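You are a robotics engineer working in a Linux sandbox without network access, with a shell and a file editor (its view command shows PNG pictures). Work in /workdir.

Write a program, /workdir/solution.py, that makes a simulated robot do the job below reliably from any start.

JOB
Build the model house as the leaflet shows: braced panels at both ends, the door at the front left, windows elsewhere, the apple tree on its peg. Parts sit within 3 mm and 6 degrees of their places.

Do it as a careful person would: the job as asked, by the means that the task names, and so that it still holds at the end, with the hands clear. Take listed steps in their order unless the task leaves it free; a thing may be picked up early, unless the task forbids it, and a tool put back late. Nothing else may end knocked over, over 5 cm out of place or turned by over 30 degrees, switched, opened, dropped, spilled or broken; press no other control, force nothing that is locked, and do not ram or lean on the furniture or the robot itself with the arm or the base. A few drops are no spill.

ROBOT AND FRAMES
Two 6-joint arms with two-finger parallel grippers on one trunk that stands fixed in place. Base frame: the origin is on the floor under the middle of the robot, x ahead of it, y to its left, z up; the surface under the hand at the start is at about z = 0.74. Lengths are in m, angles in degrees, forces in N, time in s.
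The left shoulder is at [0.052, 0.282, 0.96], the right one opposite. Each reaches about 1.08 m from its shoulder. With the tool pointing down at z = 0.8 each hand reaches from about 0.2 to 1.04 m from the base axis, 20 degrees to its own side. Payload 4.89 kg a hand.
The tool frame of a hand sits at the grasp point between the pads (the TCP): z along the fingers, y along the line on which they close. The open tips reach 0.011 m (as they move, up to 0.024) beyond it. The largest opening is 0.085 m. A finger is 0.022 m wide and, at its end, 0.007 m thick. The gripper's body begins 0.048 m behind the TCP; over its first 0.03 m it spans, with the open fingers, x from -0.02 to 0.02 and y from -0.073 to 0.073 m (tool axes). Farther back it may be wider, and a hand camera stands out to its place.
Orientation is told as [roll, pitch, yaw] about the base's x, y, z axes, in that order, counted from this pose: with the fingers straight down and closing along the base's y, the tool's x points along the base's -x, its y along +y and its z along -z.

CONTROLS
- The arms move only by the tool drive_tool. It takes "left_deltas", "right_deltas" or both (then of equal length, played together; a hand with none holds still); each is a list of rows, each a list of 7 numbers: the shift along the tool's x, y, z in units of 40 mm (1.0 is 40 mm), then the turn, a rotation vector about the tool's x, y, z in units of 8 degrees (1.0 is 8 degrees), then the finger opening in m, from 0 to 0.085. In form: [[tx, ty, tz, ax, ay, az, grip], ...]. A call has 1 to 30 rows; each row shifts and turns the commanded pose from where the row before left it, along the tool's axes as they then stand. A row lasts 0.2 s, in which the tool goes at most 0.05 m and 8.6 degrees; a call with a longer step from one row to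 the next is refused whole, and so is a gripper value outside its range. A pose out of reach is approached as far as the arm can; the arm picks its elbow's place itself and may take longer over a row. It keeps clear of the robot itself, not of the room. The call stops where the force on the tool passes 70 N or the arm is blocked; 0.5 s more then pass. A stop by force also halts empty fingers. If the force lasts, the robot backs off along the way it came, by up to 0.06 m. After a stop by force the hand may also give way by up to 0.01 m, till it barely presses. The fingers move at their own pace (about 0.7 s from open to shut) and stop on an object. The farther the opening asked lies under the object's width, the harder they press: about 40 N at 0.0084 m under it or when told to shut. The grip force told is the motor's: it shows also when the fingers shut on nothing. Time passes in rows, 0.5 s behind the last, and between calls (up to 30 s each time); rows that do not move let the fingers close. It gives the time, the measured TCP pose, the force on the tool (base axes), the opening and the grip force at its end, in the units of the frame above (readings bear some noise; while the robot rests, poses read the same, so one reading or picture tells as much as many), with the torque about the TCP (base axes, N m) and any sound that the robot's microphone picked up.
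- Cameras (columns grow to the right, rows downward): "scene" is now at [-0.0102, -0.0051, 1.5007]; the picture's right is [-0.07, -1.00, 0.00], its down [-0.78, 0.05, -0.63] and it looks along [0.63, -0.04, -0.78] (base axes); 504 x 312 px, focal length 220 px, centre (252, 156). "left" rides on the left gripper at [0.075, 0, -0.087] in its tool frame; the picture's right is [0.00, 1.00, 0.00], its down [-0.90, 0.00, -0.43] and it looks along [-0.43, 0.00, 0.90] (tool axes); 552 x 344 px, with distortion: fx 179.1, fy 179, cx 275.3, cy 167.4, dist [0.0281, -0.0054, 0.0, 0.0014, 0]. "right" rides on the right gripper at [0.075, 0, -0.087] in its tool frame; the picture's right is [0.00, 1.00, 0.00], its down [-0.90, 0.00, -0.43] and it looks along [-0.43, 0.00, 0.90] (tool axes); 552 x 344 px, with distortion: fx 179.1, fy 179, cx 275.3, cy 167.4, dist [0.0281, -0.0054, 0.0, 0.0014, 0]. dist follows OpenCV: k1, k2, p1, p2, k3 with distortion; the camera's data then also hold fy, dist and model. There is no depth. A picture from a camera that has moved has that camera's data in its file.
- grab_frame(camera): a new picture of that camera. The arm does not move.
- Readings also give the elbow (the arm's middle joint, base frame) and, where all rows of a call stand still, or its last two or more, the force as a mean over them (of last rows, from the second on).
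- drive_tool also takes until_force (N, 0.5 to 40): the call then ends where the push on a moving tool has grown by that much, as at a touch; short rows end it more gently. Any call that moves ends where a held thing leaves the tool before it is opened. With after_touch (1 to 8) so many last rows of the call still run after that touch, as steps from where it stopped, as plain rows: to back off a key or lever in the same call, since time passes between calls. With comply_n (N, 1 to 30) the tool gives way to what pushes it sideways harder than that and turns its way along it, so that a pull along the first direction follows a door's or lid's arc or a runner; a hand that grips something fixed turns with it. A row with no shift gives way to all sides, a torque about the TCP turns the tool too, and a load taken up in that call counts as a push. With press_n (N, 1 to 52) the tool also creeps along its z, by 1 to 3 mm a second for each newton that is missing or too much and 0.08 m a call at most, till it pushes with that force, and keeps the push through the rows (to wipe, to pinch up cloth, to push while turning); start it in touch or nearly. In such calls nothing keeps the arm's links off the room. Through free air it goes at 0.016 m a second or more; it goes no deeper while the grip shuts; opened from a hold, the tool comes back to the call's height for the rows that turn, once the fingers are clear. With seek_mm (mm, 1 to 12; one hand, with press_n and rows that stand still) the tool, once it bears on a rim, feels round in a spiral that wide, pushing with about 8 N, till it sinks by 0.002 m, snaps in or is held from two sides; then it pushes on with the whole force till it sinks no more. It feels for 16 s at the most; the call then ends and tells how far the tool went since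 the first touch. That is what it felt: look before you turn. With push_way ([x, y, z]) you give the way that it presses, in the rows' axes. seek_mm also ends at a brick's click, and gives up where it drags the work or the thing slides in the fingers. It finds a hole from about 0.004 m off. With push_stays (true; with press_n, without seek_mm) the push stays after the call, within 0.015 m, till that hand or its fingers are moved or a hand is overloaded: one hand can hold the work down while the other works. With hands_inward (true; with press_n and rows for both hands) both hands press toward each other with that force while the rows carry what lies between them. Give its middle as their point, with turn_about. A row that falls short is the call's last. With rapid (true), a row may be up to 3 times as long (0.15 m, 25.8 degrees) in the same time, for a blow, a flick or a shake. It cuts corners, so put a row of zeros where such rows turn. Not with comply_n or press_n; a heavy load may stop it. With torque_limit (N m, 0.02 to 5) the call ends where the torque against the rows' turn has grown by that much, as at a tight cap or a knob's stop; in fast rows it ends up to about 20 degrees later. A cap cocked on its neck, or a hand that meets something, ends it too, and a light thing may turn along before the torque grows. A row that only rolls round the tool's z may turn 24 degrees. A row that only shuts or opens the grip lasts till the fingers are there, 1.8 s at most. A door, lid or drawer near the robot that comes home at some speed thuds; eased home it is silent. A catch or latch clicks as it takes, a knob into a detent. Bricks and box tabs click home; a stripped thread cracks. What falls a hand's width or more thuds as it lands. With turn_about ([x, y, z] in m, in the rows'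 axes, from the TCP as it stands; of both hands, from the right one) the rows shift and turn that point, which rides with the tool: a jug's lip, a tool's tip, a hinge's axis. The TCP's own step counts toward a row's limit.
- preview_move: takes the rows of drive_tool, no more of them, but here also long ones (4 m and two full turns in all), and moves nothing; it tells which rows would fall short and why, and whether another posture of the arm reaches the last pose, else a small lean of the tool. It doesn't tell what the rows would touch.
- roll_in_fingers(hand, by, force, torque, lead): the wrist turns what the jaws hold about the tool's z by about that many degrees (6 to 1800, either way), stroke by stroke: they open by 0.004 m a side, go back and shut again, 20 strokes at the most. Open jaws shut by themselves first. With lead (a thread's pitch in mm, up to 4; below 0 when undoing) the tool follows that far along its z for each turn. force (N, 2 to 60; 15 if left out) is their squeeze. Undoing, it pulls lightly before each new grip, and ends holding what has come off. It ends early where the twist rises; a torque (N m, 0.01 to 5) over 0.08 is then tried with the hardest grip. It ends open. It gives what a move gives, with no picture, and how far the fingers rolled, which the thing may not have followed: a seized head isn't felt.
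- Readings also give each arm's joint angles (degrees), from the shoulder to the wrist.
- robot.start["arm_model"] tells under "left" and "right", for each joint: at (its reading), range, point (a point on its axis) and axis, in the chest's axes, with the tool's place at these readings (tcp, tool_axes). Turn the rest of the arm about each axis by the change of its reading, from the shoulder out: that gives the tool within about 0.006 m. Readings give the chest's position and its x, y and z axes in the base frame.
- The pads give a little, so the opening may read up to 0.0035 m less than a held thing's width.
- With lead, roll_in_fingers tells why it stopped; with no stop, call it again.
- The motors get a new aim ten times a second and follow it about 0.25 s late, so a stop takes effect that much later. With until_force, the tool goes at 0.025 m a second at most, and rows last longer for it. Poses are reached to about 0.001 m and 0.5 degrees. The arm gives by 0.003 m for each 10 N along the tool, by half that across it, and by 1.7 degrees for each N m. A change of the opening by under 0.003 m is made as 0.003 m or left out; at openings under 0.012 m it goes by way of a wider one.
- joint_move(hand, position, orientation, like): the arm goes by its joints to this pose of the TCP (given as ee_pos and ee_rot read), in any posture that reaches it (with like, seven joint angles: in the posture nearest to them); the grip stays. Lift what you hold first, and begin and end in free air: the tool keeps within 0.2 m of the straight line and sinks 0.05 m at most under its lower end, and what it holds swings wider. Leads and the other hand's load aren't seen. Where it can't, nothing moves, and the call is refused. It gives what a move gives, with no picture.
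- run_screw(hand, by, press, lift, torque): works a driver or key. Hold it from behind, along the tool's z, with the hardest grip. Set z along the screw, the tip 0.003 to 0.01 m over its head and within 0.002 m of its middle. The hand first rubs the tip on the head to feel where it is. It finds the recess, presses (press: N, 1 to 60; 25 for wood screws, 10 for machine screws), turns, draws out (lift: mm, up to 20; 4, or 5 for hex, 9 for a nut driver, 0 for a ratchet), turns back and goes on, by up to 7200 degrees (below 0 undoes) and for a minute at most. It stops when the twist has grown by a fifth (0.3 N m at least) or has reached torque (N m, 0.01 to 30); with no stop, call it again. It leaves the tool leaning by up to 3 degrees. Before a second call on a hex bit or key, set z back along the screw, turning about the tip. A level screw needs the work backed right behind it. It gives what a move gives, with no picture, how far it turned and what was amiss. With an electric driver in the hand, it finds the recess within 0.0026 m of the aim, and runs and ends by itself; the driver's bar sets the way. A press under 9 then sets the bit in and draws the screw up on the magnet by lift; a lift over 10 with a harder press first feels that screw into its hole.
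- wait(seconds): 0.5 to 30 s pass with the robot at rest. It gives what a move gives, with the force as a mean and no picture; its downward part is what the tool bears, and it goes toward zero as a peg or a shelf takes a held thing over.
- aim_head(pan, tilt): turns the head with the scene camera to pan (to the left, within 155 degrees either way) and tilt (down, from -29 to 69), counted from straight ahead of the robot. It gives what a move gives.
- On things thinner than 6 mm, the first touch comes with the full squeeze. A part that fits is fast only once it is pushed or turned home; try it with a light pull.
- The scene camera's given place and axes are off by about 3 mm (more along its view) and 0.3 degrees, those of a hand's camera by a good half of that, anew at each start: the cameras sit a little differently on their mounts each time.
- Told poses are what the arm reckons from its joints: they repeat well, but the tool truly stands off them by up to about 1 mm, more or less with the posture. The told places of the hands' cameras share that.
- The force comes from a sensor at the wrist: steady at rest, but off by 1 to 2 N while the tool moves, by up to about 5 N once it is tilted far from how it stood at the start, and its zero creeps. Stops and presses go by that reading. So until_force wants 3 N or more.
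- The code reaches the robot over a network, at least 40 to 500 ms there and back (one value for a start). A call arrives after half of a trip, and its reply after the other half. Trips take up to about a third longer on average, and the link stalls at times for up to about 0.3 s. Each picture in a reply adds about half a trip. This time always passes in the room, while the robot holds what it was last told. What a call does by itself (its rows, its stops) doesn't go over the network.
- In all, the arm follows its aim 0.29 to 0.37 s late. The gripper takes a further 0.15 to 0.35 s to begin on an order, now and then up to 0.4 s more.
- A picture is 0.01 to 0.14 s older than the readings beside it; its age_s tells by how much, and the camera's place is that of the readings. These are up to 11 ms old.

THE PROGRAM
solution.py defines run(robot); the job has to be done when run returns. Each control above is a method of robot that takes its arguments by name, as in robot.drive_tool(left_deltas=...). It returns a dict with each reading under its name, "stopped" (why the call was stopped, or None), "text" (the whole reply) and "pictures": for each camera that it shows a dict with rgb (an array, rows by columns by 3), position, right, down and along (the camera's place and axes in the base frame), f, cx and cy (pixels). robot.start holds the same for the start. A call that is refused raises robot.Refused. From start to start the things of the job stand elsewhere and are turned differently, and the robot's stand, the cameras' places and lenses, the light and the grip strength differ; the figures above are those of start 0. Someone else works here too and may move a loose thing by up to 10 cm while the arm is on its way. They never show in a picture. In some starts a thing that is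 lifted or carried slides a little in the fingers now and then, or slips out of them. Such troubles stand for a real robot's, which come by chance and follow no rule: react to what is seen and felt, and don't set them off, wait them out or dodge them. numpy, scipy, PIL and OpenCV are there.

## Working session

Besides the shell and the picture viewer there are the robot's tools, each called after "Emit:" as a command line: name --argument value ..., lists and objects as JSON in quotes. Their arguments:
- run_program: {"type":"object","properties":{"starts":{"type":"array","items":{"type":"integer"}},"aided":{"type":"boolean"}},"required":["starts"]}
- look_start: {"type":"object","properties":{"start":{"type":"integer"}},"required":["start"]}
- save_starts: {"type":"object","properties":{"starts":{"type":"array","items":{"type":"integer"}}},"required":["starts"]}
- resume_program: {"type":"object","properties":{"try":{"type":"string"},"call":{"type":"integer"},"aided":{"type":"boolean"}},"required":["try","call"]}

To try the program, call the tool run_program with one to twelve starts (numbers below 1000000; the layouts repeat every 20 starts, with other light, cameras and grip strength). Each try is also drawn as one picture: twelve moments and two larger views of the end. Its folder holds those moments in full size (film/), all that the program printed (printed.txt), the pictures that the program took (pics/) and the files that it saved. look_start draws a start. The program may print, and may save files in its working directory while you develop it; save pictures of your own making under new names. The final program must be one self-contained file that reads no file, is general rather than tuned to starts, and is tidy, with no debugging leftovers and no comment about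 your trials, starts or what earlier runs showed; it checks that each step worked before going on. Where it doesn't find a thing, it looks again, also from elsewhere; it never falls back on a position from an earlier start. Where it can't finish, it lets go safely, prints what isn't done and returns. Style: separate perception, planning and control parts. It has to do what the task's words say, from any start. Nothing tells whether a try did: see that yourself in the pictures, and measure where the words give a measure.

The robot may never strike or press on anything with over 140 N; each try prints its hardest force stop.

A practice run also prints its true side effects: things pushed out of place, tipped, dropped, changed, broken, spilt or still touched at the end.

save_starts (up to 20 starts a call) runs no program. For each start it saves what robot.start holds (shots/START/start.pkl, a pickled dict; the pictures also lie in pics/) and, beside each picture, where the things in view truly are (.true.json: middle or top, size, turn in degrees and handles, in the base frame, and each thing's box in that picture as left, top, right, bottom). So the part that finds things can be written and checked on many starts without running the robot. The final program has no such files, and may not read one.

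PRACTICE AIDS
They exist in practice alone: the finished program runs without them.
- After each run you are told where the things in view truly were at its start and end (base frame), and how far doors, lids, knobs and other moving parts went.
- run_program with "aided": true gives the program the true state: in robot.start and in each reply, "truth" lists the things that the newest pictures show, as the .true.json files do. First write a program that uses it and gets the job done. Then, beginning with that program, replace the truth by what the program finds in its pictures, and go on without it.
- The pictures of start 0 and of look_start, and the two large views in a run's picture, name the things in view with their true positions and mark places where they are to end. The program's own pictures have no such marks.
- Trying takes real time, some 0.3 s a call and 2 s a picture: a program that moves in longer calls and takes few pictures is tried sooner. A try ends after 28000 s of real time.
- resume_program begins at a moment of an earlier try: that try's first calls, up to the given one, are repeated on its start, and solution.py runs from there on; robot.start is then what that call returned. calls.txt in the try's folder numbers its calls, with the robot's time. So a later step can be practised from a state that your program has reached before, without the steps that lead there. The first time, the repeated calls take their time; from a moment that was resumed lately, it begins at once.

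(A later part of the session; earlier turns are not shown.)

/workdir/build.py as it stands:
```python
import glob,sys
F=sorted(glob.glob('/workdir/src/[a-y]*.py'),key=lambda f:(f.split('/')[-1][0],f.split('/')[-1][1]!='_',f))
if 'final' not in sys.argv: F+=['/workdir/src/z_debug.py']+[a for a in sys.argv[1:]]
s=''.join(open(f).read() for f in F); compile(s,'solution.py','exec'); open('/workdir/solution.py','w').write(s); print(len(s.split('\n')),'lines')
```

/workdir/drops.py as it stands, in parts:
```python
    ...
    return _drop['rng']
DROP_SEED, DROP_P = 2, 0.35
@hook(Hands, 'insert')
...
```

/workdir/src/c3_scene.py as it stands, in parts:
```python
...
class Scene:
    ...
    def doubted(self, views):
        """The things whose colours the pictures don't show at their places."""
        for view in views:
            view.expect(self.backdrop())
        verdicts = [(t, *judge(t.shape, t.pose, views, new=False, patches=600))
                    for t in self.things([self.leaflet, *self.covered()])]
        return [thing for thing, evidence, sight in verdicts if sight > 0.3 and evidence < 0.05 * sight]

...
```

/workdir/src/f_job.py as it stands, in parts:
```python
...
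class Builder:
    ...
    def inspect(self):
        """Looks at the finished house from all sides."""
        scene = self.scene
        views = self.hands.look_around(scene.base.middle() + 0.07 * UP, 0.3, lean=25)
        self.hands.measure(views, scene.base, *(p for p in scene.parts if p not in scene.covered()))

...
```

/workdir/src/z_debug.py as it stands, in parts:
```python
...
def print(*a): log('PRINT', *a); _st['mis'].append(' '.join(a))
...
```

```bash
cd /workdir; cat src/c2_search.py src/z_debug.py
```

```text
def judge(shape, poses, views, new=True, patches=120):
    """Weighs many poses of a shape by the colours at which they put its faces.

    Gives the evidence and the amount in sight, both in units of one full, clear sight of the
    shape. With new, colours that the known things explain anyway count for nothing.
    """
    points, normals, areas, materials = (column[:patches] for column in shape.skin)
    areas = np.float32(4 * areas / areas.sum())
    points, normals = np.float32(points), np.float32(normals)
    evidence = sight = 0
    for view in views:
        placed = np.float32(inverse(view.pose) @ poses)
        spots = carry(placed, points)
        facing = -np.sum(normals @ np.swapaxes(placed[..., :3, :3], -1, -2) * unit(spots), -1)
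        pixels = view.pixels(spots)
        rows, columns = view.cells(pixels)
        shown = view.inside(pixels) & (spots[..., 2] > 0.02) & (spots[..., 2] < view.depth[rows, columns] + 0.006)
        weights = areas * np.maximum(facing, 0) * shown
        bar = view.bar()[rows, columns] if new else view.best[rows, columns] - DOUBT
        gains = np.clip((view.lenient[rows, columns, materials] - bar) / DOUBT, -1, 1)
        evidence = evidence + (weights * gains).sum(-1)
        sight = sight + (weights * (view.label[rows, columns] < PAPER) if new else weights).sum(-1)
    return evidence, sight


def guesses(shape, rests, views, count, rng):
    """Random poses that put a face of the shape on an unexplained pixel of that face's colour."""
    points, normals, areas, materials = shape.skin
    marks = []
    for view in views:
        for material in np.unique(materials):
            gain = cv2.blur(np.clip(view.likeness[..., material] - view.bar(), -DOUBT, DOUBT), (3, 3))
            rows, columns = np.nonzero((gain > 0.5 * DOUBT) & (view.depth < 1.2))
            rays = view.rays()[rows, columns] * view.depth[rows, columns, None]
            marks.append(np.column_stack([carry(view.pose, rays), np.tile(view.pose[:3, 3], (len(rows), 1)),
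                                          np.full(len(rows), material)]))
    marks = np.vstack(marks)
    poses = [np.zeros((0, 4, 4))]
    for material in np.unique(marks[:, 6]):
        own, fitting = np.flatnonzero(materials == material), marks[marks[:, 6] == material]
        number = int(3 * count * areas[own].sum() / areas.sum())
        patch, mark = rng.choice(own, number), rng.choice(fitting, number)
        lying = frames(turns(np.outer(rng.uniform(-180, 180, number), UP)), 0) @ rng.choice(rests, number)
        spot = np.einsum("nij,nj->ni", lying[:, :3, :3], points[patch]) + lying[:, :3, 3]
        to_eye = unit(mark[:, 3:6] - mark[:, :3])
        lying[:, :3, 3] += mark[:, :3] + to_eye * spot[:, 2:] / np.maximum(to_eye[:, 2:], 0.2) - spot
        poses.append(lying[np.einsum("nij,nj,ni->n", lying[:, :3, :3], normals[patch], to_eye) > 0.2])
    return np.concatenate(poses)


def distinct(shape, poses, merits, count):
    """The best poses, leaving out those that lie close to a better one."""
    middles, chosen = carry(poses, shape.middle), []
    free = np.ones(len(poses), bool)
    while free.any() and len(chosen) < count:
        best = np.flatnonzero(free)[merits[free].argmax()]
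        chosen.append(best)
        cosine = (np.sum(poses[:, :3, :3] * poses[best, :3, :3], axis=(1, 2)) - 1) / 2
        free &= (np.linalg.norm(middles - middles[best], axis=1) > 0.3 * shape.radius) | (cosine < 0.85)
    return poses[chosen]


def turned_about(shape, poses, rotations):
    """Poses of a shape, each turned about its middle."""
    rotations = rotations @ poses[:, :3, :3]
    return frames(rotations, carry(poses, shape.middle) - rotations @ shape.middle)


def climb(shape, poses, merit, spread, rng, rounds=10, tries=20):
    """Improves each pose by ever smaller random steps; spread scales their shifts and turns."""
    index = np.arange(len(poses))
    for scale in np.geomspace(1, 0.12, rounds):
        steps = rng.normal(size=(len(poses), tries, 6)) * spread * scale
        steps[:, 0] = 0
        steps, start = steps.reshape(-1, 6), np.repeat(poses, tries, axis=0)
        trials = turned_about(shape, start, turns(steps[:, 3:]))
        trials[:, :3, 3] += steps[:, :3]
        merits = merit(trials).reshape(len(poses), tries)
        poses = trials.reshape(len(poses), tries, 4, 4)[index, merits.argmax(1)]
    return poses, merits.max(1)


def find_table(views):
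    """The table top: the rectangle around the largest patch of its colour."""
    grid = np.dstack(np.meshgrid(np.arange(0.1, 1.4, 0.01), np.arange(-1.1, 1.1, 0.01), TABLE_Z))
    votes = 0
    for view in views:
        spots = carry(inverse(view.expect([]).pose), grid)
        pixels = view.pixels(spots)
        cells = view.cells(pixels)
        shown = view.inside(pixels) & (spots[..., 2] > 0.1) & (view.depth[cells] > spots[..., 2])
        votes = votes + shown * np.where(view.likeness[..., TABLE][cells] > view.best[cells] - 1, 1.0, -0.7)
    patch = cv2.morphologyEx(np.uint8(votes > 0), cv2.MORPH_OPEN, np.ones((5, 5), np.uint8))
    count, labels, stats, _ = cv2.connectedComponentsWithStats(patch)
    if count < 2:
        return None
    largest = labels == 1 + stats[1:, cv2.CC_STAT_AREA].argmax()
    (x, y), (length, width), yaw = cv2.minAreaRect(np.float32(grid[largest][:, :2] / MM))
    return Thing(Shape([box(length + 10, width + 10, (-30, 0), TABLE)]), upright(x * MM, y * MM, TABLE_Z, yaw))


def within(table, points):
    """How far points lie inside the table's edge."""
    return np.min(table.shape.high[:2] - np.abs(carry(inverse(table.pose), points)[..., :2]), axis=-1)


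def find_standing(kind, shape, views, table, rng):
    """The likeliest pose for a thing that stands upright on the table."""
    def merit(poses, patches=120):
        return np.where(within(table, poses[:, :3, 3]) > 0, judge(shape, poses, views, patches=patches)[0], -np.inf)

    poses = guesses(shape, np.eye(4)[None], views, 1500, rng)
    if not len(poses):
        return None
    poses[:, 2, 3] = TABLE_Z
    step = 0.004 + 0.1 * shape.radius
    poses, merits = climb(shape, distinct(shape, poses, merit(poses), 14), merit, [step, step, 0, 0, 0, 18], rng)
    best = poses[merits.argmax()]
    turned = [nudged(best, np.array([0, 0, 0, 0, 0, angle]), carry(best, shape.middle))
              for angle in {1: (0, 0, 180, 180), 4: (0, -30, 30)}.get(kind.folds, (0,))]
    poses = climb(shape, np.array(turned), lambda p: merit(p, 700), [step / 2, step / 2, 0, 0, 0, 6], rng)[0]
    reaches = (12, 9, 6, 4, 3, 2) if kind is LEAFLET else (3, 2, 1.5)
    poses = [refine(shape, pose, views, [step / 2, step / 2, 0, 0, 0, 10 * (kind is not TREE)], reaches=reaches)
             for pose in poses]
    return max(poses, key=lambda pose: quality(shape, pose, views))


def quality(shape, pose, views):
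    """One figure for how well colours and edges together bear out a pose."""
    evidence, sight = judge(shape, pose, views, patches=1500)
    return evidence + 0.7 * sight * (edge_share(shape, pose, views) - 0.5)


def find_fallen(shape, views, table, relief, rng):
    """The likeliest pose for a part that may lie or lean anywhere, any way up."""
    hull = np.vstack([shape.corners[::1 + len(shape.corners) // 60], shape.skin[0][:60]])
    step = 0.003 + 0.08 * shape.radius

    def merit(poses):
        evidence, sight = judge(shape, poses, views)
        points = carry(poses, hull)
        unrest = np.clip(np.abs(relief.clearance(points)) / MM - 2, 0, 15)
        sunk = np.maximum(TABLE_Z - 0.003 - points[..., 2].min(-1), 0) / MM
        return np.where(within(table, poses[:, :3, 3]) > -0.03, evidence - 0.02 * (unrest + sunk) * sight, -np.inf)

    def lowered(poses):
        poses[:, 2, 3] -= relief.clearance(carry(poses, hull))
        return poses

    def promising(poses, count):
        return distinct(shape, poses, merit(poses), count)

    flat = guesses(shape, shape.rests, views, 2500, rng)
    if not len(flat):
        return None
    slanted = lowered(turned_about(shape, flat, turns(rng.normal(0, 25, (len(flat), 3)))))
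    poses = np.concatenate([climb(shape, promising(flat, 16), merit, [step, step, 0, 0, 0, 18], rng)[0],
                            promising(slanted, 16)])
    poses, merits = climb(shape, poses, merit, [step, step, step, 12, 12, 12], rng, rounds=14)

    quarter_turns = Rotation.create_group("O").as_matrix()
    for _ in range(2):
        best = distinct(shape, poses, merits, 4)
        tumbled = turned_about(shape, np.repeat(best, 1000, 0), Rotation.random(1000 * len(best), rng).as_matrix())
        tumbled[:, :3, 3] += rng.normal(0, step, (len(tumbled), 3))
        alike = [turned_about(shape, pose[None], pose[:3, :3] @ quarter_turns @ pose[:3, :3].T) for pose in best[:2]]
        poses = np.concatenate([best, promising(tumbled, 16), promising(lowered(tumbled), 8), *alike])
        poses, merits = climb(shape, poses, merit, [step, step, step, 10, 10, 10], rng, rounds=12)
    poses = [refine(shape, pose, views, [0.003] * 3 + [6] * 3, reaches=(4, 3, 2, 1.5))
             for pose in distinct(shape, poses, merits, 8)]
    return max(poses, key=lambda pose: quality(shape, pose, views))


def resting(shape, pose):
    """The pose set exactly on the table, if it is close to one of the shape's rests; else None."""
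    rest = max(shape.rests, key=lambda r: r[2, :3] @ pose[2, :3])
    rotation = swing(pose[:3, :3] @ rest[2, :3], UP) @ pose[:3, :3]
    middle = carry(pose, shape.middle)
    level = frame(rotation, [*(middle - rotation @ shape.middle)[:2], TABLE_Z + rest[2, 3]])
    rise = carry(pose, shape.corners)[:, 2] - carry(level, shape.corners)[:, 2]
    return level if np.abs(rise).max() < 0.003 else None


def find_held(shape, pose, view, axes, pads, steady):
    """The pose of a part in the fingers, which may have slid and swung between the pads.

    If it has not, steady is how far it may still lie from the given pose along and about the tool's axes.
    """
    down = unit(-UP + axes[:, 1] * axes[2, 1])
    starts = [nudged(pose, np.concatenate([way * MM * down, angle * axes[:, 1]]), pads)
              for way in range(-4, 22, 2) for angle in (-7, -3.5, 0, 3.5, 7)]
    poses = [refine(shape, pose, [view], steady, axes, pads)]
    poses += [refine(shape, start, [view], [0.5 * MM, 0.25 * MM, MM, 0.2, 1, 0.2], axes, pads) for start in starts]
    evidence, sight = judge(shape, np.array(poses), [view], patches=1500)
    merits = 0.5 * evidence / (sight[0] + 0.01)
    merits += [edge_share(shape, p, [view]) - 0.015 * turn_between(p, pose) for p in poses]
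    merits[0] += 0.12
    return poses[merits.argmax()]


def find_mount(shape, pose, views):
    """How a hand's camera sits on its mount, from pictures of one standing thing; and that thing's pose."""
    def both(values):
        return (nudged(np.eye(4), values[:6], np.zeros(3)),
                nudged(pose, np.array([values[6], values[7], 0, 0, 0, values[8]]), pose[:3, 3]))

    def place(values):
        mount, placed = both(values)
        return [inverse(view.told @ mount) @ placed for view in views]

    spread = [0.002, 0.002, 0.004] + [0.2] * 3 + [0.004, 0.004, 2]
    return both(match_edges(shape, views, place, spread, (6, 5, 4, 3, 2, 1.5)))


# ---- development hooks (never part of the final program) ----
import json, time, traceback, pickle, os
np.set_printoptions(precision=2, suppress=True, linewidth=200)
_log = open('log.txt', 'w'); _st = dict(n=0, clock=0, truth=None, force={}, b=None, t0=time.time(), calls=0, mis=[])
def log(*a):
    _log.write('%6.1f ' % _st['clock'] + ' '.join(map(str, a)) + '\n'); _log.flush()
def print(*a): log('PRINT', *a); _st['mis'].append(' '.join(a))
def pp(p): return 'None' if p is None else '(%.1f %.1f %.1f y%.1f t%.1f)' % (*(p[:3, 3] * 1000), yaw_of(p), tilt_of(p))
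def dd(a, b):
    d = inverse(a) @ b; return 'd[%.1f %.1f %.1f|%.1f %.1f %.1f]' % (*(d[:3, 3] * 1000), *turn_vector(d[:3, :3]))
def true_near(th):
    if not _st['truth'] or th.pose is None: return ''
    c = th.middle(); T = [t for t in _st['truth'] if {'ridge': 'iris'}.get(th.kind.name.split()[0], th.kind.name.split()[0]) in t['name']]
    if not T: return ''
    t = min(T, key=lambda t: np.linalg.norm(c - t['centre']))
    return 'TRUE %s y%.0f t%s' % (np.round((np.array(t['centre']) - c) * 1000, 1), wrap(t.get('yaw', 0) - yaw_of(th.pose), 360 / th.kind.folds), t.get('tilt'))
def hook(cls, name):
    def deco(f):
        orig = getattr(cls, name) if not isinstance(cls, dict) else cls[name]
        def w(*a, **k): return f(orig, *a, **k)
        if isinstance(cls, dict): cls[name] = w
        else: setattr(cls, name, staticmethod(w) if isinstance(cls.__dict__[name], staticmethod) else w)
    return deco
def snap():
    B = _st['b']; s = B.scene
    every = [s.leaflet, s.base, s.rack] + s.parts
    return dict(poses=[t.pose for t in every], table=None if s.table is None else (s.table.pose, s.table.shape.high),
                seated={SEATS.index(k): s.parts.index(v) for k, v in s.seated.items()}, racked={k: s.parts.index(v) for k, v in s.racked.items()},
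                arms=[(a.pose, a.width, a.mount, a.hold, s.parts.index(a.load) if a.load else None) for a in B.hands.arms], truth=_st['truth'], call=_st.get('calls'),
                mishaps=[(str(m), [every.index(t) for t in m.things], m.place) for m in B.mishaps])
class Spy:
    def __init__(s, r): s._r = r; s.start = r.start; s.Refused = r.Refused; _st['truth'] = r.start.get('truth')
    def __getattr__(s, n):
        f = getattr(s._r, n)
        def w(**k):
            r = f(**k); _st['clock'] = r.get('clock', _st['clock']); _st['truth'] = r.get('truth', _st['truth']); _st['reply'] = r; _st['calls'] += 1
            _st['force'].update({a: (r[a + '_force'], r[a + '_moment']) for a in ('left', 'right') if a + '_force' in r})
            if n == 'grab_frame':
                p = r['pictures'][k['camera']]; _st['n'] += 1
                cv2.imwrite('p%03d.png' % _st['n'], np.asarray(p['rgb'], np.uint8)[:, :, ::-1])
                pickle.dump(dict({a: b for a, b in p.items() if a != 'rgb'}, side=k['camera'], state=snap()), open('p%03d.pkl' % _st['n'], 'wb'))
            elif r.get('stopped') and 'changed by as much' not in r['stopped'] or 'press_n' in k or r.get('sound') or 'short' in r.get('text', ''):
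                log('   CALL', _st['calls'], [a for a in k if 'deltas' not in a], (r.get('stopped') or '')[:110], r.get('sound') or '', [l[:200] for l in r['text'].split('\n') if 'short' in l][:1] or '')
            return r
        return w
@hook(Builder, '__init__')
def _(o, self, robot): _st['b'] = self; o(self, robot if isinstance(robot, Spy) else Spy(robot))
@hook(Scene, 'locate')
def _(o, self, th, views, *a, **k):
    t = time.time(); r = o(self, th, views, *a, **k)
    log('locate', th.kind.name, r, 'p%d' % _st['n'], *((pp(th.pose), np.array(judge(th.shape, th.pose, views, patches=1500)), 'e%.2f' % edge_share(th.shape, th.pose, views), true_near(th)) if r else ()), '%.0fs' % (time.time() - t)); return r
@hook(Scene, 'follow')
def _(o, self, th, views, *a, **k):
    b = th.pose; r = o(self, th, views, *a, **k)
    log('  follow', th.kind.name, r, 'p%d' % _st['n'], dd(b, th.pose), np.array(judge(th.shape, th.pose, views, new=False, patches=1500)), 'e%.2f' % edge_share(th.shape, th.pose, views), true_near(th)); return r
@hook(globals(), 'find_mount')
def _(o, s, p, views):
    r = o(s, p, views); log('mount', len(views), dd(np.eye(4), r[0]), pp(r[1])); return r
@hook(Hands, 'measure_load')
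def _(o, self, arm, *a):
    b = arm.load.pose; r = o(self, arm, *a); R = arm.pose[:3, :3].T; p = arm.load.pose; d = R @ (p[:3, 3] - b[:3, 3]) * 1000
    log('  SLID' if np.linalg.norm(d) > 2.5 else '  held', 'p%d' % _st['n'], d, R @ turn_vector(p[:3, :3] @ b[:3, :3].T), 'w%.4f' % arm.width, np.array(judge(arm.load.shape, p, [r], new=False, patches=1500)), 'e%.2f' % edge_share(arm.load.shape, p, [r]), true_near(arm.load)); return r
@hook(Hands, 'lower')
def _(o, arm, goal, *a, **k):
    r = o(arm, goal, *a, **k); log('  lower', dd(goal, arm.load.pose), 'F', *_st['force'].get(arm.side)); return r
@hook(Builder, 'attempt')
def _(o, self, skill, part, move, **k):
    def leg(m, pose): return '%s g%s w%.0f lean %.0f>%.0f' % (m.arm.side, np.round(m.grip.pose[:3, 3] * 1000), m.grip.width * 1000, lean_of(pose @ m.grip.pose), lean_of(m.goal @ m.grip.pose))
    log('DO', skill.__name__, SEATS.index(k['seat']) if k else pp((move.then or move).goal), part.kind.name, leg(move, part.pose), leg(move.then, move.goal) if move.then else '', 'p%d' % _st['n'], 'real %.0f' % (time.time() - _st['t0'])); return o(self, skill, part, move, **k)
@hook(Builder, 'inspect')
def _(o, self):
    o(self); s = self.scene
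    log('FINAL', *('%s:%.1f/%.0f' % (k.kind.name[:2], *np.multiply(mismatch(k.kind, v.pose, s.base.pose @ k.pose), (1000, 1))) for k, v in s.seated.items()))
@hook(globals(), 'run')
def _(o, robot):
    import builtins
    try: o(robot)
    except Exception as e:
        log(''.join('%s:%d ' % (f.name, f.lineno) for f in traceback.extract_tb(e.__traceback__) if f.name not in 'w_'), repr(e)[:300]); builtins.print('EXC', repr(e)[:200])
    builtins.print(len(_st['mis']) - 1, 'mishaps;', _st['mis'][-1:], 'seated', len(_st['b'].scene.seated), 'real %.0f' % (time.time() - _st['t0']))
```

```bash
cd /workdir; python - <<'E'
from ed import *
import inspect,ed
print(inspect.getsource(ed))
E
sed -i 's/if sight > 0.3 and evidence < 0.05 \* sight/if sight > 0.4 and evidence < 0.05 * sight/' src/c3_scene.py
sed -i 's/DROP_SEED, DROP_P = 2, 0.35/DROP_SEED, DROP_P = 3, 0.35/' drops.py
python build.py drops.py; df -h /workdir | tail -1; du -sh runs
```

```text
def sub(f,*pairs):
    p='/workdir/src/'+f+'.py'; s=open(p).read()
    for a,b in zip(pairs[::2],pairs[1::2]):
        assert s.count(a)>=1,(f,a[:70]); s=s.replace(a,b)
    open(p,'w').write(s)
def between(f,start,end,new):
    p='/workdir/src/'+f+'.py'; s=open(p).read(); i=s.index(start); j=s.index(end,i+len(start)) if end else len(s)
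    open(p,'w').write(s[:i]+new+s[j:])

2321 lines
/dev/vda        252G  4.2G   77G   6% /
2.7G	runs
```

Emit:
run_program --starts '[15,16,17,18,19,5]' --aided true

```text
start 15: the program ran to its end; ended at 1965 s after 825 calls; force stops 0; side effects: none; picture: runs/015_start15/film.png
truly, at the start (base frame, m): slate base middle [0.392, -0.059, 0.755], turned 167.0 degrees; grooved post middle [0.522, -0.212, 0.783], turned -56.0 degrees; grooved post middle [0.493, -0.485, 0.783], turned 93.0 degrees; grooved post middle [0.418, -0.481, 0.783], turned -10.0 degrees; grooved post middle [0.748, -0.508, 0.783], turned -94.0 degrees; grooved post middle [0.76, -0.213, 0.783], turned 75.0 degrees; grooved post middle [0.357, -0.278, 0.783], turned 34.0 degrees; braced panel middle [0.647, -0.397, 0.779], turned -77.0 degrees; braced panel middle [0.676, -0.298, 0.779], turned -77.0 degrees; window panel middle [0.696, -0.385, 0.779], turned -77.0 degrees; window panel middle [0.599, -0.408, 0.779], turned -77.0 degrees; window panel middle [0.627, -0.309, 0.779], turned -77.0 degrees; door panel middle [0.578, -0.32, 0.779], turned -77.0 degrees; loft floor middle [0.47, 0.187, 0.752], turned 6.0 degrees; gable middle [0.457, -0.413, 0.771], turned -90.0 degrees; gable middle [0.591, -0.496, 0.771], turned -69.0 degrees
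truly, at the end (base frame, m): slate base middle [0.392, -0.059, 0.755], turned 167.0 degrees; grooved post middle [0.475, -0.117, 0.801], turned -13.0 degrees; grooved post middle [0.344, -0.009, 0.801], turned -13.0 degrees; grooved post middle [0.326, -0.083, 0.801], turned 77.0 degrees; grooved post middle [0.4, -0.101, 0.801], turned 77.0 degrees; braced panel middle [0.335, -0.045, 0.803], turned 77.0 degrees; window panel middle [0.363, -0.092, 0.803], turned -13.0 degrees; window panel middle [0.437, -0.109, 0.803], turned -13.0 degrees; loft floor middle [0.41, -0.063, 0.849], turned -13.0 degrees; thatched roof middle [0.411, -0.062, 0.889], turned 167.0 degrees; chimney middle [0.487, -0.079, 0.948], turned 78.0 degrees; chimney middle [0.334, -0.045, 0.948], turned 167.0 degrees; iris strip middle [0.41, -0.062, 0.94], turned 168.0 degrees; apple tree middle [0.296, 0.017, 0.794], turned -131.0 degrees
11 mishaps; ['The house is built.'] seated 20 real 1643

start 16: the program ran to its end; ended at 8909 s after 3007 calls; force stops 0; side effects: none; picture: runs/015_start16/film.png
truly, at the start (base frame, m): slate base middle [0.555, -0.084, 0.755], turned -4.0 degrees; grooved post middle [0.56, -0.288, 0.783], turned -62.0 degrees; grooved post middle [0.536, -0.44, 0.783], turned -125.0 degrees; grooved post middle [0.511, -0.221, 0.783], turned 166.0 degrees; grooved post middle [0.375, -0.353, 0.783], turned -138.0 degrees; grooved post middle [0.846, -0.368, 0.783], turned -30.0 degrees; grooved post middle [0.725, -0.266, 0.783], turned -56.0 degrees; braced panel middle [0.662, -0.436, 0.779], turned -94.0 degrees; braced panel middle [0.719, -0.35, 0.779], turned -94.0 degrees; window panel middle [0.712, -0.44, 0.779],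 turned -94.0 degrees; window panel middle [0.613, -0.432, 0.779], turned -94.0 degrees; window panel middle [0.669, -0.346, 0.779], turned -94.0 degrees; door panel middle [0.619, -0.343, 0.779], turned -94.0 degrees; loft floor middle [0.55, 0.134, 0.752], turned 1.0 degrees; gable middle [0.578, -0.574, 0.771], turned -107.0 degrees; gable middle [0.846, -0.576, 0.771], turned -83.0 degrees
truly, at the end (base frame, m): slate base middle [0.555, -0.084, 0.755], turned -4.0 degrees; grooved post middle [0.534, -0.12, 0.801], turned -94.0 degrees; grooved post middle [0.464, -0.039, 0.801], turned 176.0 degrees; grooved post middle [0.458, -0.115, 0.801], turned -94.0 degrees; grooved post middle [0.61, -0.126, 0.801], turned -4.0 degrees; braced panel middle [0.462, -0.076, 0.803], turned -94.0 degrees; window panel middle [0.572, -0.123, 0.803], turned -4.0 degrees; door panel middle [0.497, -0.117, 0.803], turned -4.0 degrees; loft floor middle [0.538, -0.083, 0.849], turned -4.0 degrees; gable middle [0.461, -0.078, 0.874], turned -4.0 degrees; gable middle [0.613, -0.088, 0.874], turned 176.0 degrees; thatched roof middle [0.551, 0.157, 0.771], turned -165.0 degrees; chimney middle [0.355, -0.029, 0.761], turned 169.0 degrees; chimney middle [0.664, 0.392, 0.761], turned 156.0 degrees; iris strip middle [0.666, -0.209, 0.752], turned 12.0 degrees; apple tree middle [0.803, -0.254, 0.776], turned -84.0 degrees
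115 mishaps; ['Stopped: too many steps went wrong. Not in place: 1 x roof, 1 x ridge strip, 2 x chimney, 1 x apple tree'] seated 15 real 6044

start 17: the program ran to its end; ended at 2183 s after 911 calls; force stops 0; side effects: none; picture: runs/015_start17/film.png
truly, at the start (base frame, m): slate base middle [0.571, -0.009, 0.755], turned -92.0 degrees; grooved post middle [0.442, -0.298, 0.783], turned 54.0 degrees; grooved post middle [0.541, -0.494, 0.783], turned 163.0 degrees; grooved post middle [0.331, -0.27, 0.783], turned 97.0 degrees; grooved post middle [0.747, 0.008, 0.783], turned -86.0 degrees; grooved post middle [0.745, -0.156, 0.783], turned 40.0 degrees; grooved post middle [0.502, -0.312, 0.783], turned -156.0 degrees; braced panel middle [0.677, -0.33, 0.779], turned -85.0 degrees; braced panel middle [0.718, -0.235, 0.779], turned -85.0 degrees; window panel middle [0.727, -0.325, 0.779], turned -85.0 degrees; window panel middle [0.627, -0.334, 0.779], turned -85.0 degrees; window panel middle [0.669, -0.24, 0.779], turned -85.0 degrees; door panel middle [0.619, -0.245, 0.779], turned -85.0 degrees; loft floor middle [0.342, 0.195, 0.752], turned 2.0 degrees; gable middle [0.544, -0.425, 0.771], turned -69.0 degrees; gable middle [0.754, -0.413, 0.771], turned -85.0 degrees
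truly, at the end (base frame, m): slate base middle [0.571, -0.009, 0.755], turned -92.0 degrees; grooved post middle [0.531, -0.067, 0.801], turned -91.0 degrees; grooved post middle [0.533, 0.009, 0.801], turned 179.0 degrees; grooved post middle [0.535, 0.085, 0.801], turned 88.0 degrees; grooved post middle [0.607, -0.069, 0.801], turned -92.0 degrees; braced panel middle [0.569, -0.068, 0.803], turned -2.0 degrees; window panel middle [0.532, -0.029, 0.803], turned 87.0 degrees; door panel middle [0.534, 0.047, 0.803], turned -90.0 degrees; loft floor middle [0.571, 0.008, 0.849], turned -91.0 degrees; gable middle [0.57, -0.069, 0.874], turned -91.0 degrees; thatched roof middle [0.572, 0.007, 0.889], turned -92.0 degrees; chimney middle [0.205, -0.155, 0.752], turned -19.0 degrees; chimney middle [0.574, 0.086, 0.948], turned -1.0 degrees; iris strip middle [0.572, 0.007, 0.94], turned -92.0 degrees; apple tree middle [0.748, -0.084, 0.776], turned -103.0 degrees
8 mishaps; ['Stopped: the chimney is nowhere to be seen. Not in place: 1 x chimney, 1 x apple tree'] seated 18 real 1902

start 18: the program ran to its end; ended at 1897 s after 807 calls; force stops 0; side effects: none; picture: runs/015_start18/film.png
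truly, at the start (base frame, m): slate base middle [0.565, 0.048, 0.755], turned -90.0 degrees; grooved post middle [0.533, -0.168, 0.783], turned 173.0 degrees; grooved post middle [0.442, -0.206, 0.783], turned 74.0 degrees; grooved post middle [0.644, -0.396, 0.783], turned 113.0 degrees; grooved post middle [0.782, -0.045, 0.783], turned 121.0 degrees; grooved post middle [0.443, 0.139, 0.783], turned -167.0 degrees; grooved post middle [0.738, -0.333, 0.783], turned 138.0 degrees; braced panel middle [0.692, -0.241, 0.779], turned -91.0 degrees; braced panel middle [0.743, -0.152, 0.779], turned -91.0 degrees; window panel middle [0.742, -0.242, 0.779], turned -91.0 degrees; window panel middle [0.642, -0.24, 0.779], turned -91.0 degrees; window panel middle [0.693, -0.151, 0.779], turned -91.0 degrees; door panel middle [0.643, -0.15, 0.779], turned -91.0 degrees; loft floor middle [0.561, 0.306, 0.752], turned -84.0 degrees; gable middle [0.539, -0.377, 0.771], turned -64.0 degrees; gable middle [0.742, -0.392, 0.771], turned -77.0 degrees
truly, at the end (base frame, m): slate base middle [0.565, 0.048, 0.755], turned -90.0 degrees; grooved post middle [0.527, 0.141, 0.801], turned 90.0 degrees; grooved post middle [0.527, -0.011, 0.801], turned 180.0 degrees; grooved post middle [0.603, -0.011, 0.801], turned 90.0 degrees; grooved post middle [0.527, 0.065, 0.801], turned -180.0 degrees; braced panel middle [0.566, -0.011, 0.803], turned 180.0 degrees; window panel middle [0.527, 0.027, 0.803], turned 90.0 degrees; door panel middle [0.527, 0.103, 0.803], turned -90.0 degrees; loft floor middle [0.565, 0.064, 0.849], turned -90.0 degrees; gable middle [0.565, -0.011, 0.874], turned -90.0 degrees; thatched roof middle [0.565, 0.064, 0.889], turned -90.0 degrees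; chimney middle [0.564, 0.143, 0.949], turned 0.0 degrees; chimney middle [0.565, -0.013, 0.948], turned 90.0 degrees; iris strip middle [0.565, 0.065, 0.94], turned 91.0 degrees; apple tree middle [0.514, -0.063, 0.794], turned -92.0 degrees
6 mishaps; ['The house is built.'] seated 20 real 1567

start 19: the program ran to its end; ended at 1944 s after 863 calls; force stops 0; side effects: none; picture: runs/015_start19/film.png
truly, at the start (base frame, m): slate base middle [0.514, -0.034, 0.755], turned 161.0 degrees; grooved post middle [0.845, -0.03, 0.783], turned 21.0 degrees; grooved post middle [0.518, -0.221, 0.783], turned 6.0 degrees; grooved post middle [0.44, -0.247, 0.783], turned -149.0 degrees; grooved post middle [0.786, -0.454, 0.783], turned 130.0 degrees; grooved post middle [0.824, -0.178, 0.783], turned 69.0 degrees; grooved post middle [0.435, -0.351, 0.783], turned 111.0 degrees; braced panel middle [0.765, -0.35, 0.779], turned -90.0 degrees; braced panel middle [0.815, -0.26, 0.779], turned -90.0 degrees; window panel middle [0.815, -0.35, 0.779], turned -90.0 degrees; window panel middle [0.715, -0.35, 0.779], turned -90.0 degrees; window panel middle [0.765, -0.26, 0.779], turned -90.0 degrees; door panel middle [0.715, -0.26, 0.779], turned -90.0 degrees; loft floor middle [0.515, 0.236, 0.752], turned 29.0 degrees; gable middle [0.656, -0.427, 0.771], turned -81.0 degrees; gable middle [0.752, -0.536, 0.771], turned -66.0 degrees
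truly, at the end (base frame, m): slate base middle [0.514, -0.034, 0.755], turned 161.0 degrees; grooved post middle [0.59, -0.1, 0.801], turned -18.0 degrees; grooved post middle [0.518, -0.075, 0.801], turned -109.0 degrees; grooved post middle [0.47, 0.021, 0.801], turned 161.0 degrees; grooved post middle [0.446, -0.051, 0.801], turned 161.0 degrees; braced panel middle [0.459, -0.016, 0.803], turned -109.0 degrees; window panel middle [0.482, -0.063, 0.803], turned -18.0 degrees; window panel middle [0.555, -0.088, 0.803], turned -19.0 degrees; loft floor middle [0.531, -0.039, 0.849], turned -18.0 degrees; thatched roof middle [0.531, -0.039, 0.889], turned 162.0 degrees; chimney middle [0.456, -0.016, 0.948], turned -108.0 degrees; chimney middle [0.605, -0.064, 0.948], turned -16.0 degrees; iris strip middle [0.531, -0.04, 0.94], turned 162.0 degrees; apple tree middle [0.426, 0.05, 0.794], turned 42.0 degrees
12 mishaps; ['The house is built.'] seated 20 real 1627

start 5: the program ran to its end; ended at 2038 s after 869 calls; force stops 0; side effects: none; picture: runs/015_start5/film.png
truly, at the start (base frame, m): slate base middle [0.498, 0.018, 0.755], turned 177.0 degrees; grooved post middle [0.622, -0.18, 0.783], turned -78.0 degrees; grooved post middle [0.727, -0.418, 0.783], turned -175.0 degrees; grooved post middle [0.619, -0.099, 0.783], turned -95.0 degrees; grooved post middle [0.543, -0.226, 0.783], turned -91.0 degrees; grooved post middle [0.905, -0.227, 0.783], turned 179.0 degrees; grooved post middle [0.622, -0.275, 0.783], turned -53.0 degrees; braced panel middle [0.793, -0.287, 0.779], turned -83.0 degrees; braced panel middle [0.832, -0.191, 0.779], turned -83.0 degrees; window panel middle [0.843, -0.281, 0.779],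 turned -83.0 degrees; window panel middle [0.743, -0.293, 0.779], turned -83.0 degrees; window panel middle [0.782, -0.198, 0.779], turned -83.0 degrees; door panel middle [0.732, -0.204, 0.779], turned -83.0 degrees; loft floor middle [0.573, 0.327, 0.752], turned 103.0 degrees; gable middle [0.571, -0.353, 0.771], turned -68.0 degrees; gable middle [0.832, -0.39, 0.771], turned -55.0 degrees
truly, at the end (base frame, m): slate base middle [0.498, 0.019, 0.755], turned 178.0 degrees; grooved post middle [0.514, -0.02, 0.801], turned -92.0 degrees; grooved post middle [0.441, 0.059, 0.801], turned -93.0 degrees; grooved post middle [0.59, -0.023, 0.801], turned -92.0 degrees; grooved post middle [0.438, -0.016, 0.801], turned -93.0 degrees; braced panel middle [0.44, 0.022, 0.803], turned 88.0 degrees; window panel middle [0.477, -0.017, 0.803], turned -2.0 degrees; window panel middle [0.552, -0.022, 0.803], turned -2.0 degrees; loft floor middle [0.516, 0.019, 0.849], turned -2.0 degrees; gable middle [0.44, 0.022, 0.874], turned -2.0 degrees; thatched roof middle [0.517, 0.019, 0.889], turned 178.0 degrees; chimney middle [0.594, 0.016, 0.948], turned -92.0 degrees; chimney middle [0.438, 0.022, 0.948], turned 178.0 degrees; iris strip middle [0.517, 0.02, 0.94], turned -2.0 degrees; apple tree middle [0.389, 0.076, 0.794], turned -55.0 degrees
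12 mishaps; ['The house is built.'] seated 20 real 1694
```

```bash
cd /workdir; grep -E "DO |PRINT|FORCED" runs/015_start16/log.txt | cut -c1-170 | sed -n 1,90p
```

```text
 206.1 DO install 0 post right g[ 0.  0. 60.] w22 lean 0>0  p26 real 202
 250.8 DO install 1 post right g[ 0.  0. 60.] w22 lean 0>0  p31 real 233
 286.5 DO install 2 post right g[ 0.  0. 60.] w22 lean 0>0  p36 real 262
 301.5 DO install 2 post right g[ 0.  0. 60.] w22 lean 0>0  p39 real 273
 338.4 DO install 3 post right g[ 0.  0. 60.] w22 lean 0>0  p44 real 302
 373.8 DO install 4 post right g[ 0.  0. 60.] w22 lean 0>0  p49 real 330
 401.4 FORCED DROP post 12 13 (533.6 -120.0 791.2 y176.0 t0.0)
 412.5 PRINT Looking again: the post slipped out of the fingers.
 469.3 DO install 5 post right g[ 0.  0. 60.] w22 lean 0>0  p60 real 406
 513.9 DO install 6 braced panel right g[ 0.  0. 55.] w12 lean 0>0  p65 real 443
 555.4 DO install 7 braced panel right g[ 0.  0. 55.] w12 lean 0>0  p70 real 473
 593.4 DO install 8 window panel right g[ 0.  0. 55.] w12 lean 0>0  p75 real 503
 633.7 DO install 9 window panel right g[ 0.  0. 55.] w12 lean 0>0  p80 real 533
 658.3 FORCED DROP window panel 5 18 (606.9 -365.7 833.1 y101.1 t0.1)
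 664.1 PRINT Looking again: the window panel slipped out of the fingers.
 720.9 DO install 9 window panel right g[ 0.  0. 68.] w12 lean 0>0  p91 real 599
 769.9 DO install 10 window panel right g[ 0.  0. 55.] w12 lean 0>0  p96 real 635
 794.9 FORCED DROP window panel 8 16 (639.4 -275.5 807.1 y133.0 t0.1)
 800.7 PRINT Looking again: the window panel slipped out of the fingers.
 857.3 DO install 10 window panel right g[ 0.  0. 39.] w12 lean 0>0  p107 real 707
 904.1 DO install 11 door panel right g[ 0.  0. 55.] w12 lean 0>0  p112 real 741
 930.2 FORCED DROP door panel 9 16 (544.8 -205.9 816.2 y140.6 t0.2)
 936.0 PRINT Looking again: the door panel slipped out of the fingers.
 993.0 DO install 11 door panel right g[ 0.  0. 55.] w12 lean 0>0  p123 real 808
1039.4 DO install 12 loft floor left g[ 0.  0. 34.] w16 lean 0>0  p128 real 846
1076.1 FORCED DROP loft floor 10 11 (537.9 -81.8 864.9 y176.1 t0.2)
1082.6 PRINT Looking again: the loft floor slipped out of the fingers.
1154.2 DO install 13 gable right g[ 0.  0. 44.] w14 lean 0>0  p139 real 945
1200.5 DO install 14 gable right g[ 0.  0. 44.] w14 lean 0>0  p144 real 988
1228.6 FORCED DROP gable 16 19 (627.9 -123.0 871.6 y170.2 t0.2)
1234.4 PRINT Looking again: the gable slipped out of the fingers.
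1295.6 DO shift (470.0 -300.0 740.0 y90.0 t0.0) gable left g[16. -0. 30.] w61 lean 0>45 right g[  0. -28.  34.] w14 lean 45>45 p155 real 1076
1380.9 DO install 14 gable right g[ 0.  0. 50.] w14 lean 0>0  p161 real 1144
1417.9 DO install 15 roof left g[ 0.  0. 92.] w18 lean 0>0  p166 real 1173
1452.9 FORCED DROP roof 11 16 (581.3 -31.0 926.0 y15.4 t0.2)
1458.9 PRINT Looking again: the roof slipped out of the fingers.
1581.3 DO shift (460.0 280.0 740.0 y180.0 t0.0) roof right g[ 0. 64.  7.] w5 lean 1>68 left g[ 0.  0. 92.] w18 lean 68>0 p181 real 1300
1610.4 PRINT Looking again: the fingers did not close on the roof as planned.
1641.1 DO shift (460.0 280.0 740.0 y0.0 t0.0) roof right g[ 0. 64.  7.] w5 lean 1>68 left g[ 0.  0. 96.] w18 lean 68>0 p187 real 1341
1677.2 PRINT Looking again: the fingers did not close on the roof as planned.
1708.2 DO shift (460.0 280.0 740.0 y180.0 t0.0) roof right g[ 0. 68.  3.] w5 lean 1>68 left g[ 0.  0. 96.] w18 lean 68>0 p193 real 1387
1746.4 PRINT Looking again: the fingers did not close on the roof as planned.
1811.1 DO shift (460.0 -380.0 740.0 y30.0 t0.0) gable right g[ 0. 15. -1.] w14 lean 49>68 left g[ 0.  0. 57.] w14 lean 68>0 p203 real 1465
1898.4 DO install 13 gable right g[ 0.  0. 44.] w14 lean 0>0  p209 real 1521
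1945.7 DO shift (460.0 280.0 740.0 y0.0 t0.0) roof right g[ 0. 68.  3.] w5 lean 8>68 left g[ 0.  0. 99.] w18 lean 68>0 p214 real 1553
1965.4 PRINT Looking again: the fingers did not close on the roof as planned.
1996.0 DO shift (460.0 280.0 740.0 y180.0 t0.0) roof right g[ 0. 71.  0.] w5 lean 8>68 left g[ 0.  0. 99.] w18 lean 68>0 p220 real 1579
2034.5 PRINT Looking again: the fingers did not close on the roof as planned.
2066.3 DO shift (460.0 280.0 740.0 y0.0 t0.0) roof right g[ 0. 71.  0.] w5 lean 8>68 left g[ 0.  0. 92.] w18 lean 68>0 p226 real 1617
2100.7 PRINT Looking again: the fingers did not close on the roof as planned.
2131.7 DO shift (460.0 280.0 740.0 y180.0 t0.0) roof right g[ 0. 73. -2.] w5 lean 8>68 left g[ 0.  0. 92.] w18 lean 68>0 p232 real 1652
2169.2 PRINT Looking again: the fingers did not close on the roof as planned.
2201.0 DO shift (460.0 280.0 740.0 y0.0 t0.0) roof right g[ 0. 73. -2.] w5 lean 8>68 left g[ 0.  0. 96.] w18 lean 68>0 p238 real 1688
2235.7 PRINT Looking again: the fingers did not close on the roof as planned.
2265.1 DO shift (460.0 280.0 740.0 y180.0 t0.0) roof right g[ 0. 64.  7.] w5 lean 8>68 left g[ 0.  0. 96.] w18 lean 68>0 p244 real 1723
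2302.0 PRINT Looking again: the fingers did not close on the roof as planned.
2332.4 DO shift (460.0 280.0 740.0 y0.0 t0.0) roof right g[ 0. 64.  7.] w5 lean 8>68 left g[ 0.  0. 99.] w18 lean 68>0 p250 real 1758
2366.2 PRINT Looking again: the fingers did not close on the roof as planned.
2398.4 DO shift (460.0 280.0 740.0 y180.0 t0.0) roof right g[ 0. 68.  3.] w5 lean 8>68 left g[ 0.  0. 99.] w18 lean 68>0 p256 real 1796
2436.3 PRINT Looking again: the fingers did not close on the roof as planned.
2467.1 DO shift (460.0 280.0 740.0 y0.0 t0.0) roof right g[ 0. 68.  3.] w5 lean 8>67 left g[-4.  0. 92.] w18 lean 67>15 p262 real 1836
2500.6 PRINT Looking again: the fingers did not close on the roof as planned.
2532.5 DO shift (460.0 280.0 740.0 y180.0 t0.0) roof right g[ 0. 71.  0.] w5 lean 8>67 left g[-4.  0. 92.] w18 lean 67>15 p268 real 1885
2571.9 PRINT Looking again: the fingers did not close on the roof as planned.
2601.1 DO shift (460.0 280.0 740.0 y0.0 t0.0) roof right g[ 0. 71.  0.] w5 lean 8>67 left g[ 4.  0. 92.] w18 lean 67>15 p274 real 1931
2634.6 PRINT Looking again: the fingers did not close on the roof as planned.
2664.2 DO shift (460.0 280.0 740.0 y180.0 t0.0) roof right g[ 0. 73. -2.] w5 lean 8>67 left g[ 4.  0. 92.] w18 lean 67>15 p280 real 1969
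2701.8 PRINT Looking again: the fingers did not close on the roof as planned.
2731.1 DO shift (460.0 280.0 740.0 y0.0 t0.0) roof right g[ 0. 73. -2.] w5 lean 8>68 left g[-15.   0.  92.] w18 lean 68>0 p286 real 2010
2765.0 PRINT Looking again: the fingers did not close on the roof as planned.
2797.3 DO shift (460.0 280.0 740.0 y180.0 t0.0) roof right g[-2. 63.  7.] w5 lean 17>67 left g[-15.   0.  92.] w18 lean 67>0 p292 real 2045
2836.1 PRINT Looking again: the fingers did not close on the roof as planned.
2865.0 DO shift (460.0 280.0 740.0 y0.0 t0.0) roof right g[-2. 63.  7.] w5 lean 17>63 left g[-5.  0. 95.] w18 lean 63>15 p298 real 2081
2900.0 PRINT Looking again: the fingers did not close on the roof as planned.
2930.8 DO shift (460.0 280.0 740.0 y0.0 t0.0) roof right g[ 2. 63.  7.] w5 lean 17>63 left g[ 5.  0. 95.] w18 lean 63>15 p304 real 2115
2970.1 PRINT Looking again: the fingers did not close on the roof as planned.
3000.7 DO shift (460.0 280.0 740.0 y180.0 t0.0) roof right g[ 2. 63.  7.] w5 lean 17>63 left g[ 5.  0. 95.] w18 lean 63>15 p310 real 2151
3037.2 PRINT Looking again: the fingers did not close on the roof as planned.
3068.0 DO shift (460.0 280.0 740.0 y180.0 t0.0) roof right g[-4. 68.  3.] w5 lean 17>63 left g[-5.  0. 95.] w18 lean 63>15 p316 real 2186
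3106.7 PRINT Looking again: the fingers did not close on the roof as planned.
3137.0 DO shift (460.0 280.0 740.0 y0.0 t0.0) roof right g[-4. 68.  3.] w5 lean 17>67 left g[-15.   0.  96.] w18 lean 67>0 p322 real 2225
3173.7 PRINT Looking again: the fingers did not close on the roof as planned.
3205.8 DO shift (460.0 280.0 740.0 y180.0 t0.0) roof right g[ 4. 68.  3.] w5 lean 17>67 left g[-15.   0.  96.] w18 lean 67>0 p328 real 2261
3245.4 PRINT Looking again: the fingers did not close on the roof as planned.
3274.9 DO shift (460.0 280.0 740.0 y0.0 t0.0) roof right g[ 4. 68.  3.] w5 lean 17>63 left g[ 5.  0. 98.] w18 lean 63>15 p334 real 2299
3311.3 PRINT Looking again: the fingers did not close on the roof as planned.
3340.9 DO shift (460.0 280.0 740.0 y0.0 t0.0) roof right g[-5. 70.  1.] w5 lean 17>63 left g[-19.   0.  92.] w18 lean 63>15 p340 real 2332
3380.5 PRINT Looking again: the fingers did not close on the roof as planned.
3410.7 DO shift (460.0 280.0 740.0 y180.0 t0.0) roof right g[-5. 70.  1.] w5 lean 17>63 left g[-19.   0.  92.] w18 lean 63>15 p346 real 2369
3445.8 PRINT Looking again: the fingers did not close on the roof as planned.
```

```bash
cd /workdir; tail -32 runs/015_start17/log.txt | cut -c1-190
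```

```text
1859.6   follow base True p248 d[0.6 -0.1 0.0|0.0 0.0 -0.2] [0.25 0.26] e0.94 TRUE [0.6 1.3 0. ] y-1 t0
1863.5   lower d[0.4 -0.2 7.9|-0.0 -0.1 -0.2] F [-0.4, 0.4, -1.1] [-0.11, -0.06, 0.01]
1864.6   held p249 [-0. -0. -0.] [ 0.  0. -0.] w0.0246 [0.73 0.85] e0.78 
1864.6   follow base True p249 d[-0.3 0.0 0.0|0.0 0.0 -0.1] [0.23 0.27] e0.87 TRUE [0.6 0.9 0. ] y-0 t0
1868.6   lower d[0.5 -0.3 8.9|-0.4 -0.1 -0.1] F [-0.8, 0.0, -0.5] [-0.12, -0.08, 0.01]
1869.7   held p250 [-0.28 -0.24 -0.03] [ 0.02 -0.04 -0.02] w0.0246 [0.73 0.85] e0.92 
1869.7   follow base True p250 d[0.1 -0.2 0.0|0.0 0.0 0.1] [0.24 0.26] e0.94 TRUE [0.7 1.  0. ] y-1 t0
1874.1   lower d[0.4 -0.1 0.1|0.1 0.2 0.3] F [-0.2, 0.2, 0.0] [-0.12, -0.05, 0.01]
1876.8   follow base True p251 d[-0.1 0.1 0.0|0.0 0.0 0.1] [0.24 0.26] e0.92 TRUE [0.6 1.  0. ] y-1 t0
1876.8   follow chimney True p251 d[0.4 -0.1 0.0|0.0 0.0 0.5] [0.71 0.84] e0.87 
1876.8 DO install 18 chimney left g[ 0.  0. 35.] w24 lean 0>0  p251 real 1638
1881.5   follow base True p252 d[0.0 -0.1 0.0|0.0 0.0 -0.0] [0. 0.] e0.50 TRUE [0.6 1.  0. ] y-1 t0
1881.5   follow roof True p252 d[-1.2 0.6 0.0|0.0 0.0 0.1] [0.7  0.76] e0.98 
1893.5   follow chimney True p254 d[2.7 2.0 -0.0|-0.0 -0.0 -3.1] [1.31 1.53] e0.87 
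1902.8 FORCED DROP chimney 14 19 (520.4 24.8 947.9 y90.7 t0.4)
1908.1 PRINT Looking again: the chimney slipped out of the fingers.
1938.7 locate chimney False p258 5s
1938.7   follow base True p258 d[1.5 1.3 0.0|0.0 0.0 -0.6] [0.8  0.98] e0.98 TRUE [-0.4  2.5  0. ] y-0 t0
1938.7   follow rack True p258 d[2.9 -3.0 0.0|0.0 0.0 -0.3] [2.77 2.95] e0.97 
1984.1 locate chimney False p266 10s
1984.1   follow base True p266 d[-0.4 0.4 0.0|0.0 0.0 0.1] [2.54 3.06] e0.80 TRUE [-0.8  2.2  0. ] y-0 t0
1984.1   follow rack True p266 d[-1.7 1.5 0.0|0.0 0.0 -0.0] [6.95 7.71] e0.75 
2035.2 locate chimney False p274 19s
2035.2   follow base True p274 d[-0.1 0.4 0.0|0.0 0.0 0.1] [6.12 7.06] e0.77 TRUE [-1.3  2.1  0. ] y-0 t0
2035.2   follow rack True p274 d[0.3 0.2 0.0|0.0 0.0 0.2] [12.52 14.01] e0.77 
2100.5 locate chimney False p282 29s
2100.5   follow base True p282 d[0.0 -0.3 0.0|0.0 0.0 -0.0] [8.12 9.63] e0.78 TRUE [-0.9  2.1  0. ] y-0 t0
2100.5   follow rack True p282 d[-0.4 -0.2 0.0|0.0 0.0 -0.0] [20.32 22.7 ] e0.75 
2166.7 locate chimney False p288 8s
2166.7   follow base True p288 d[0.2 -1.0 0.0|0.0 0.0 0.0] [0.08 0.13] e0.96 TRUE [0.1 2.3 0. ] y-0 t0
2166.7   follow rack True p288 d[1.1 -1.4 0.0|0.0 0.0 -0.1] [5.18 5.39] e0.93 
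2166.7 PRINT Stopped: the chimney is nowhere to be seen. Not in place: 1 x chimney, 1 x apple tree
```

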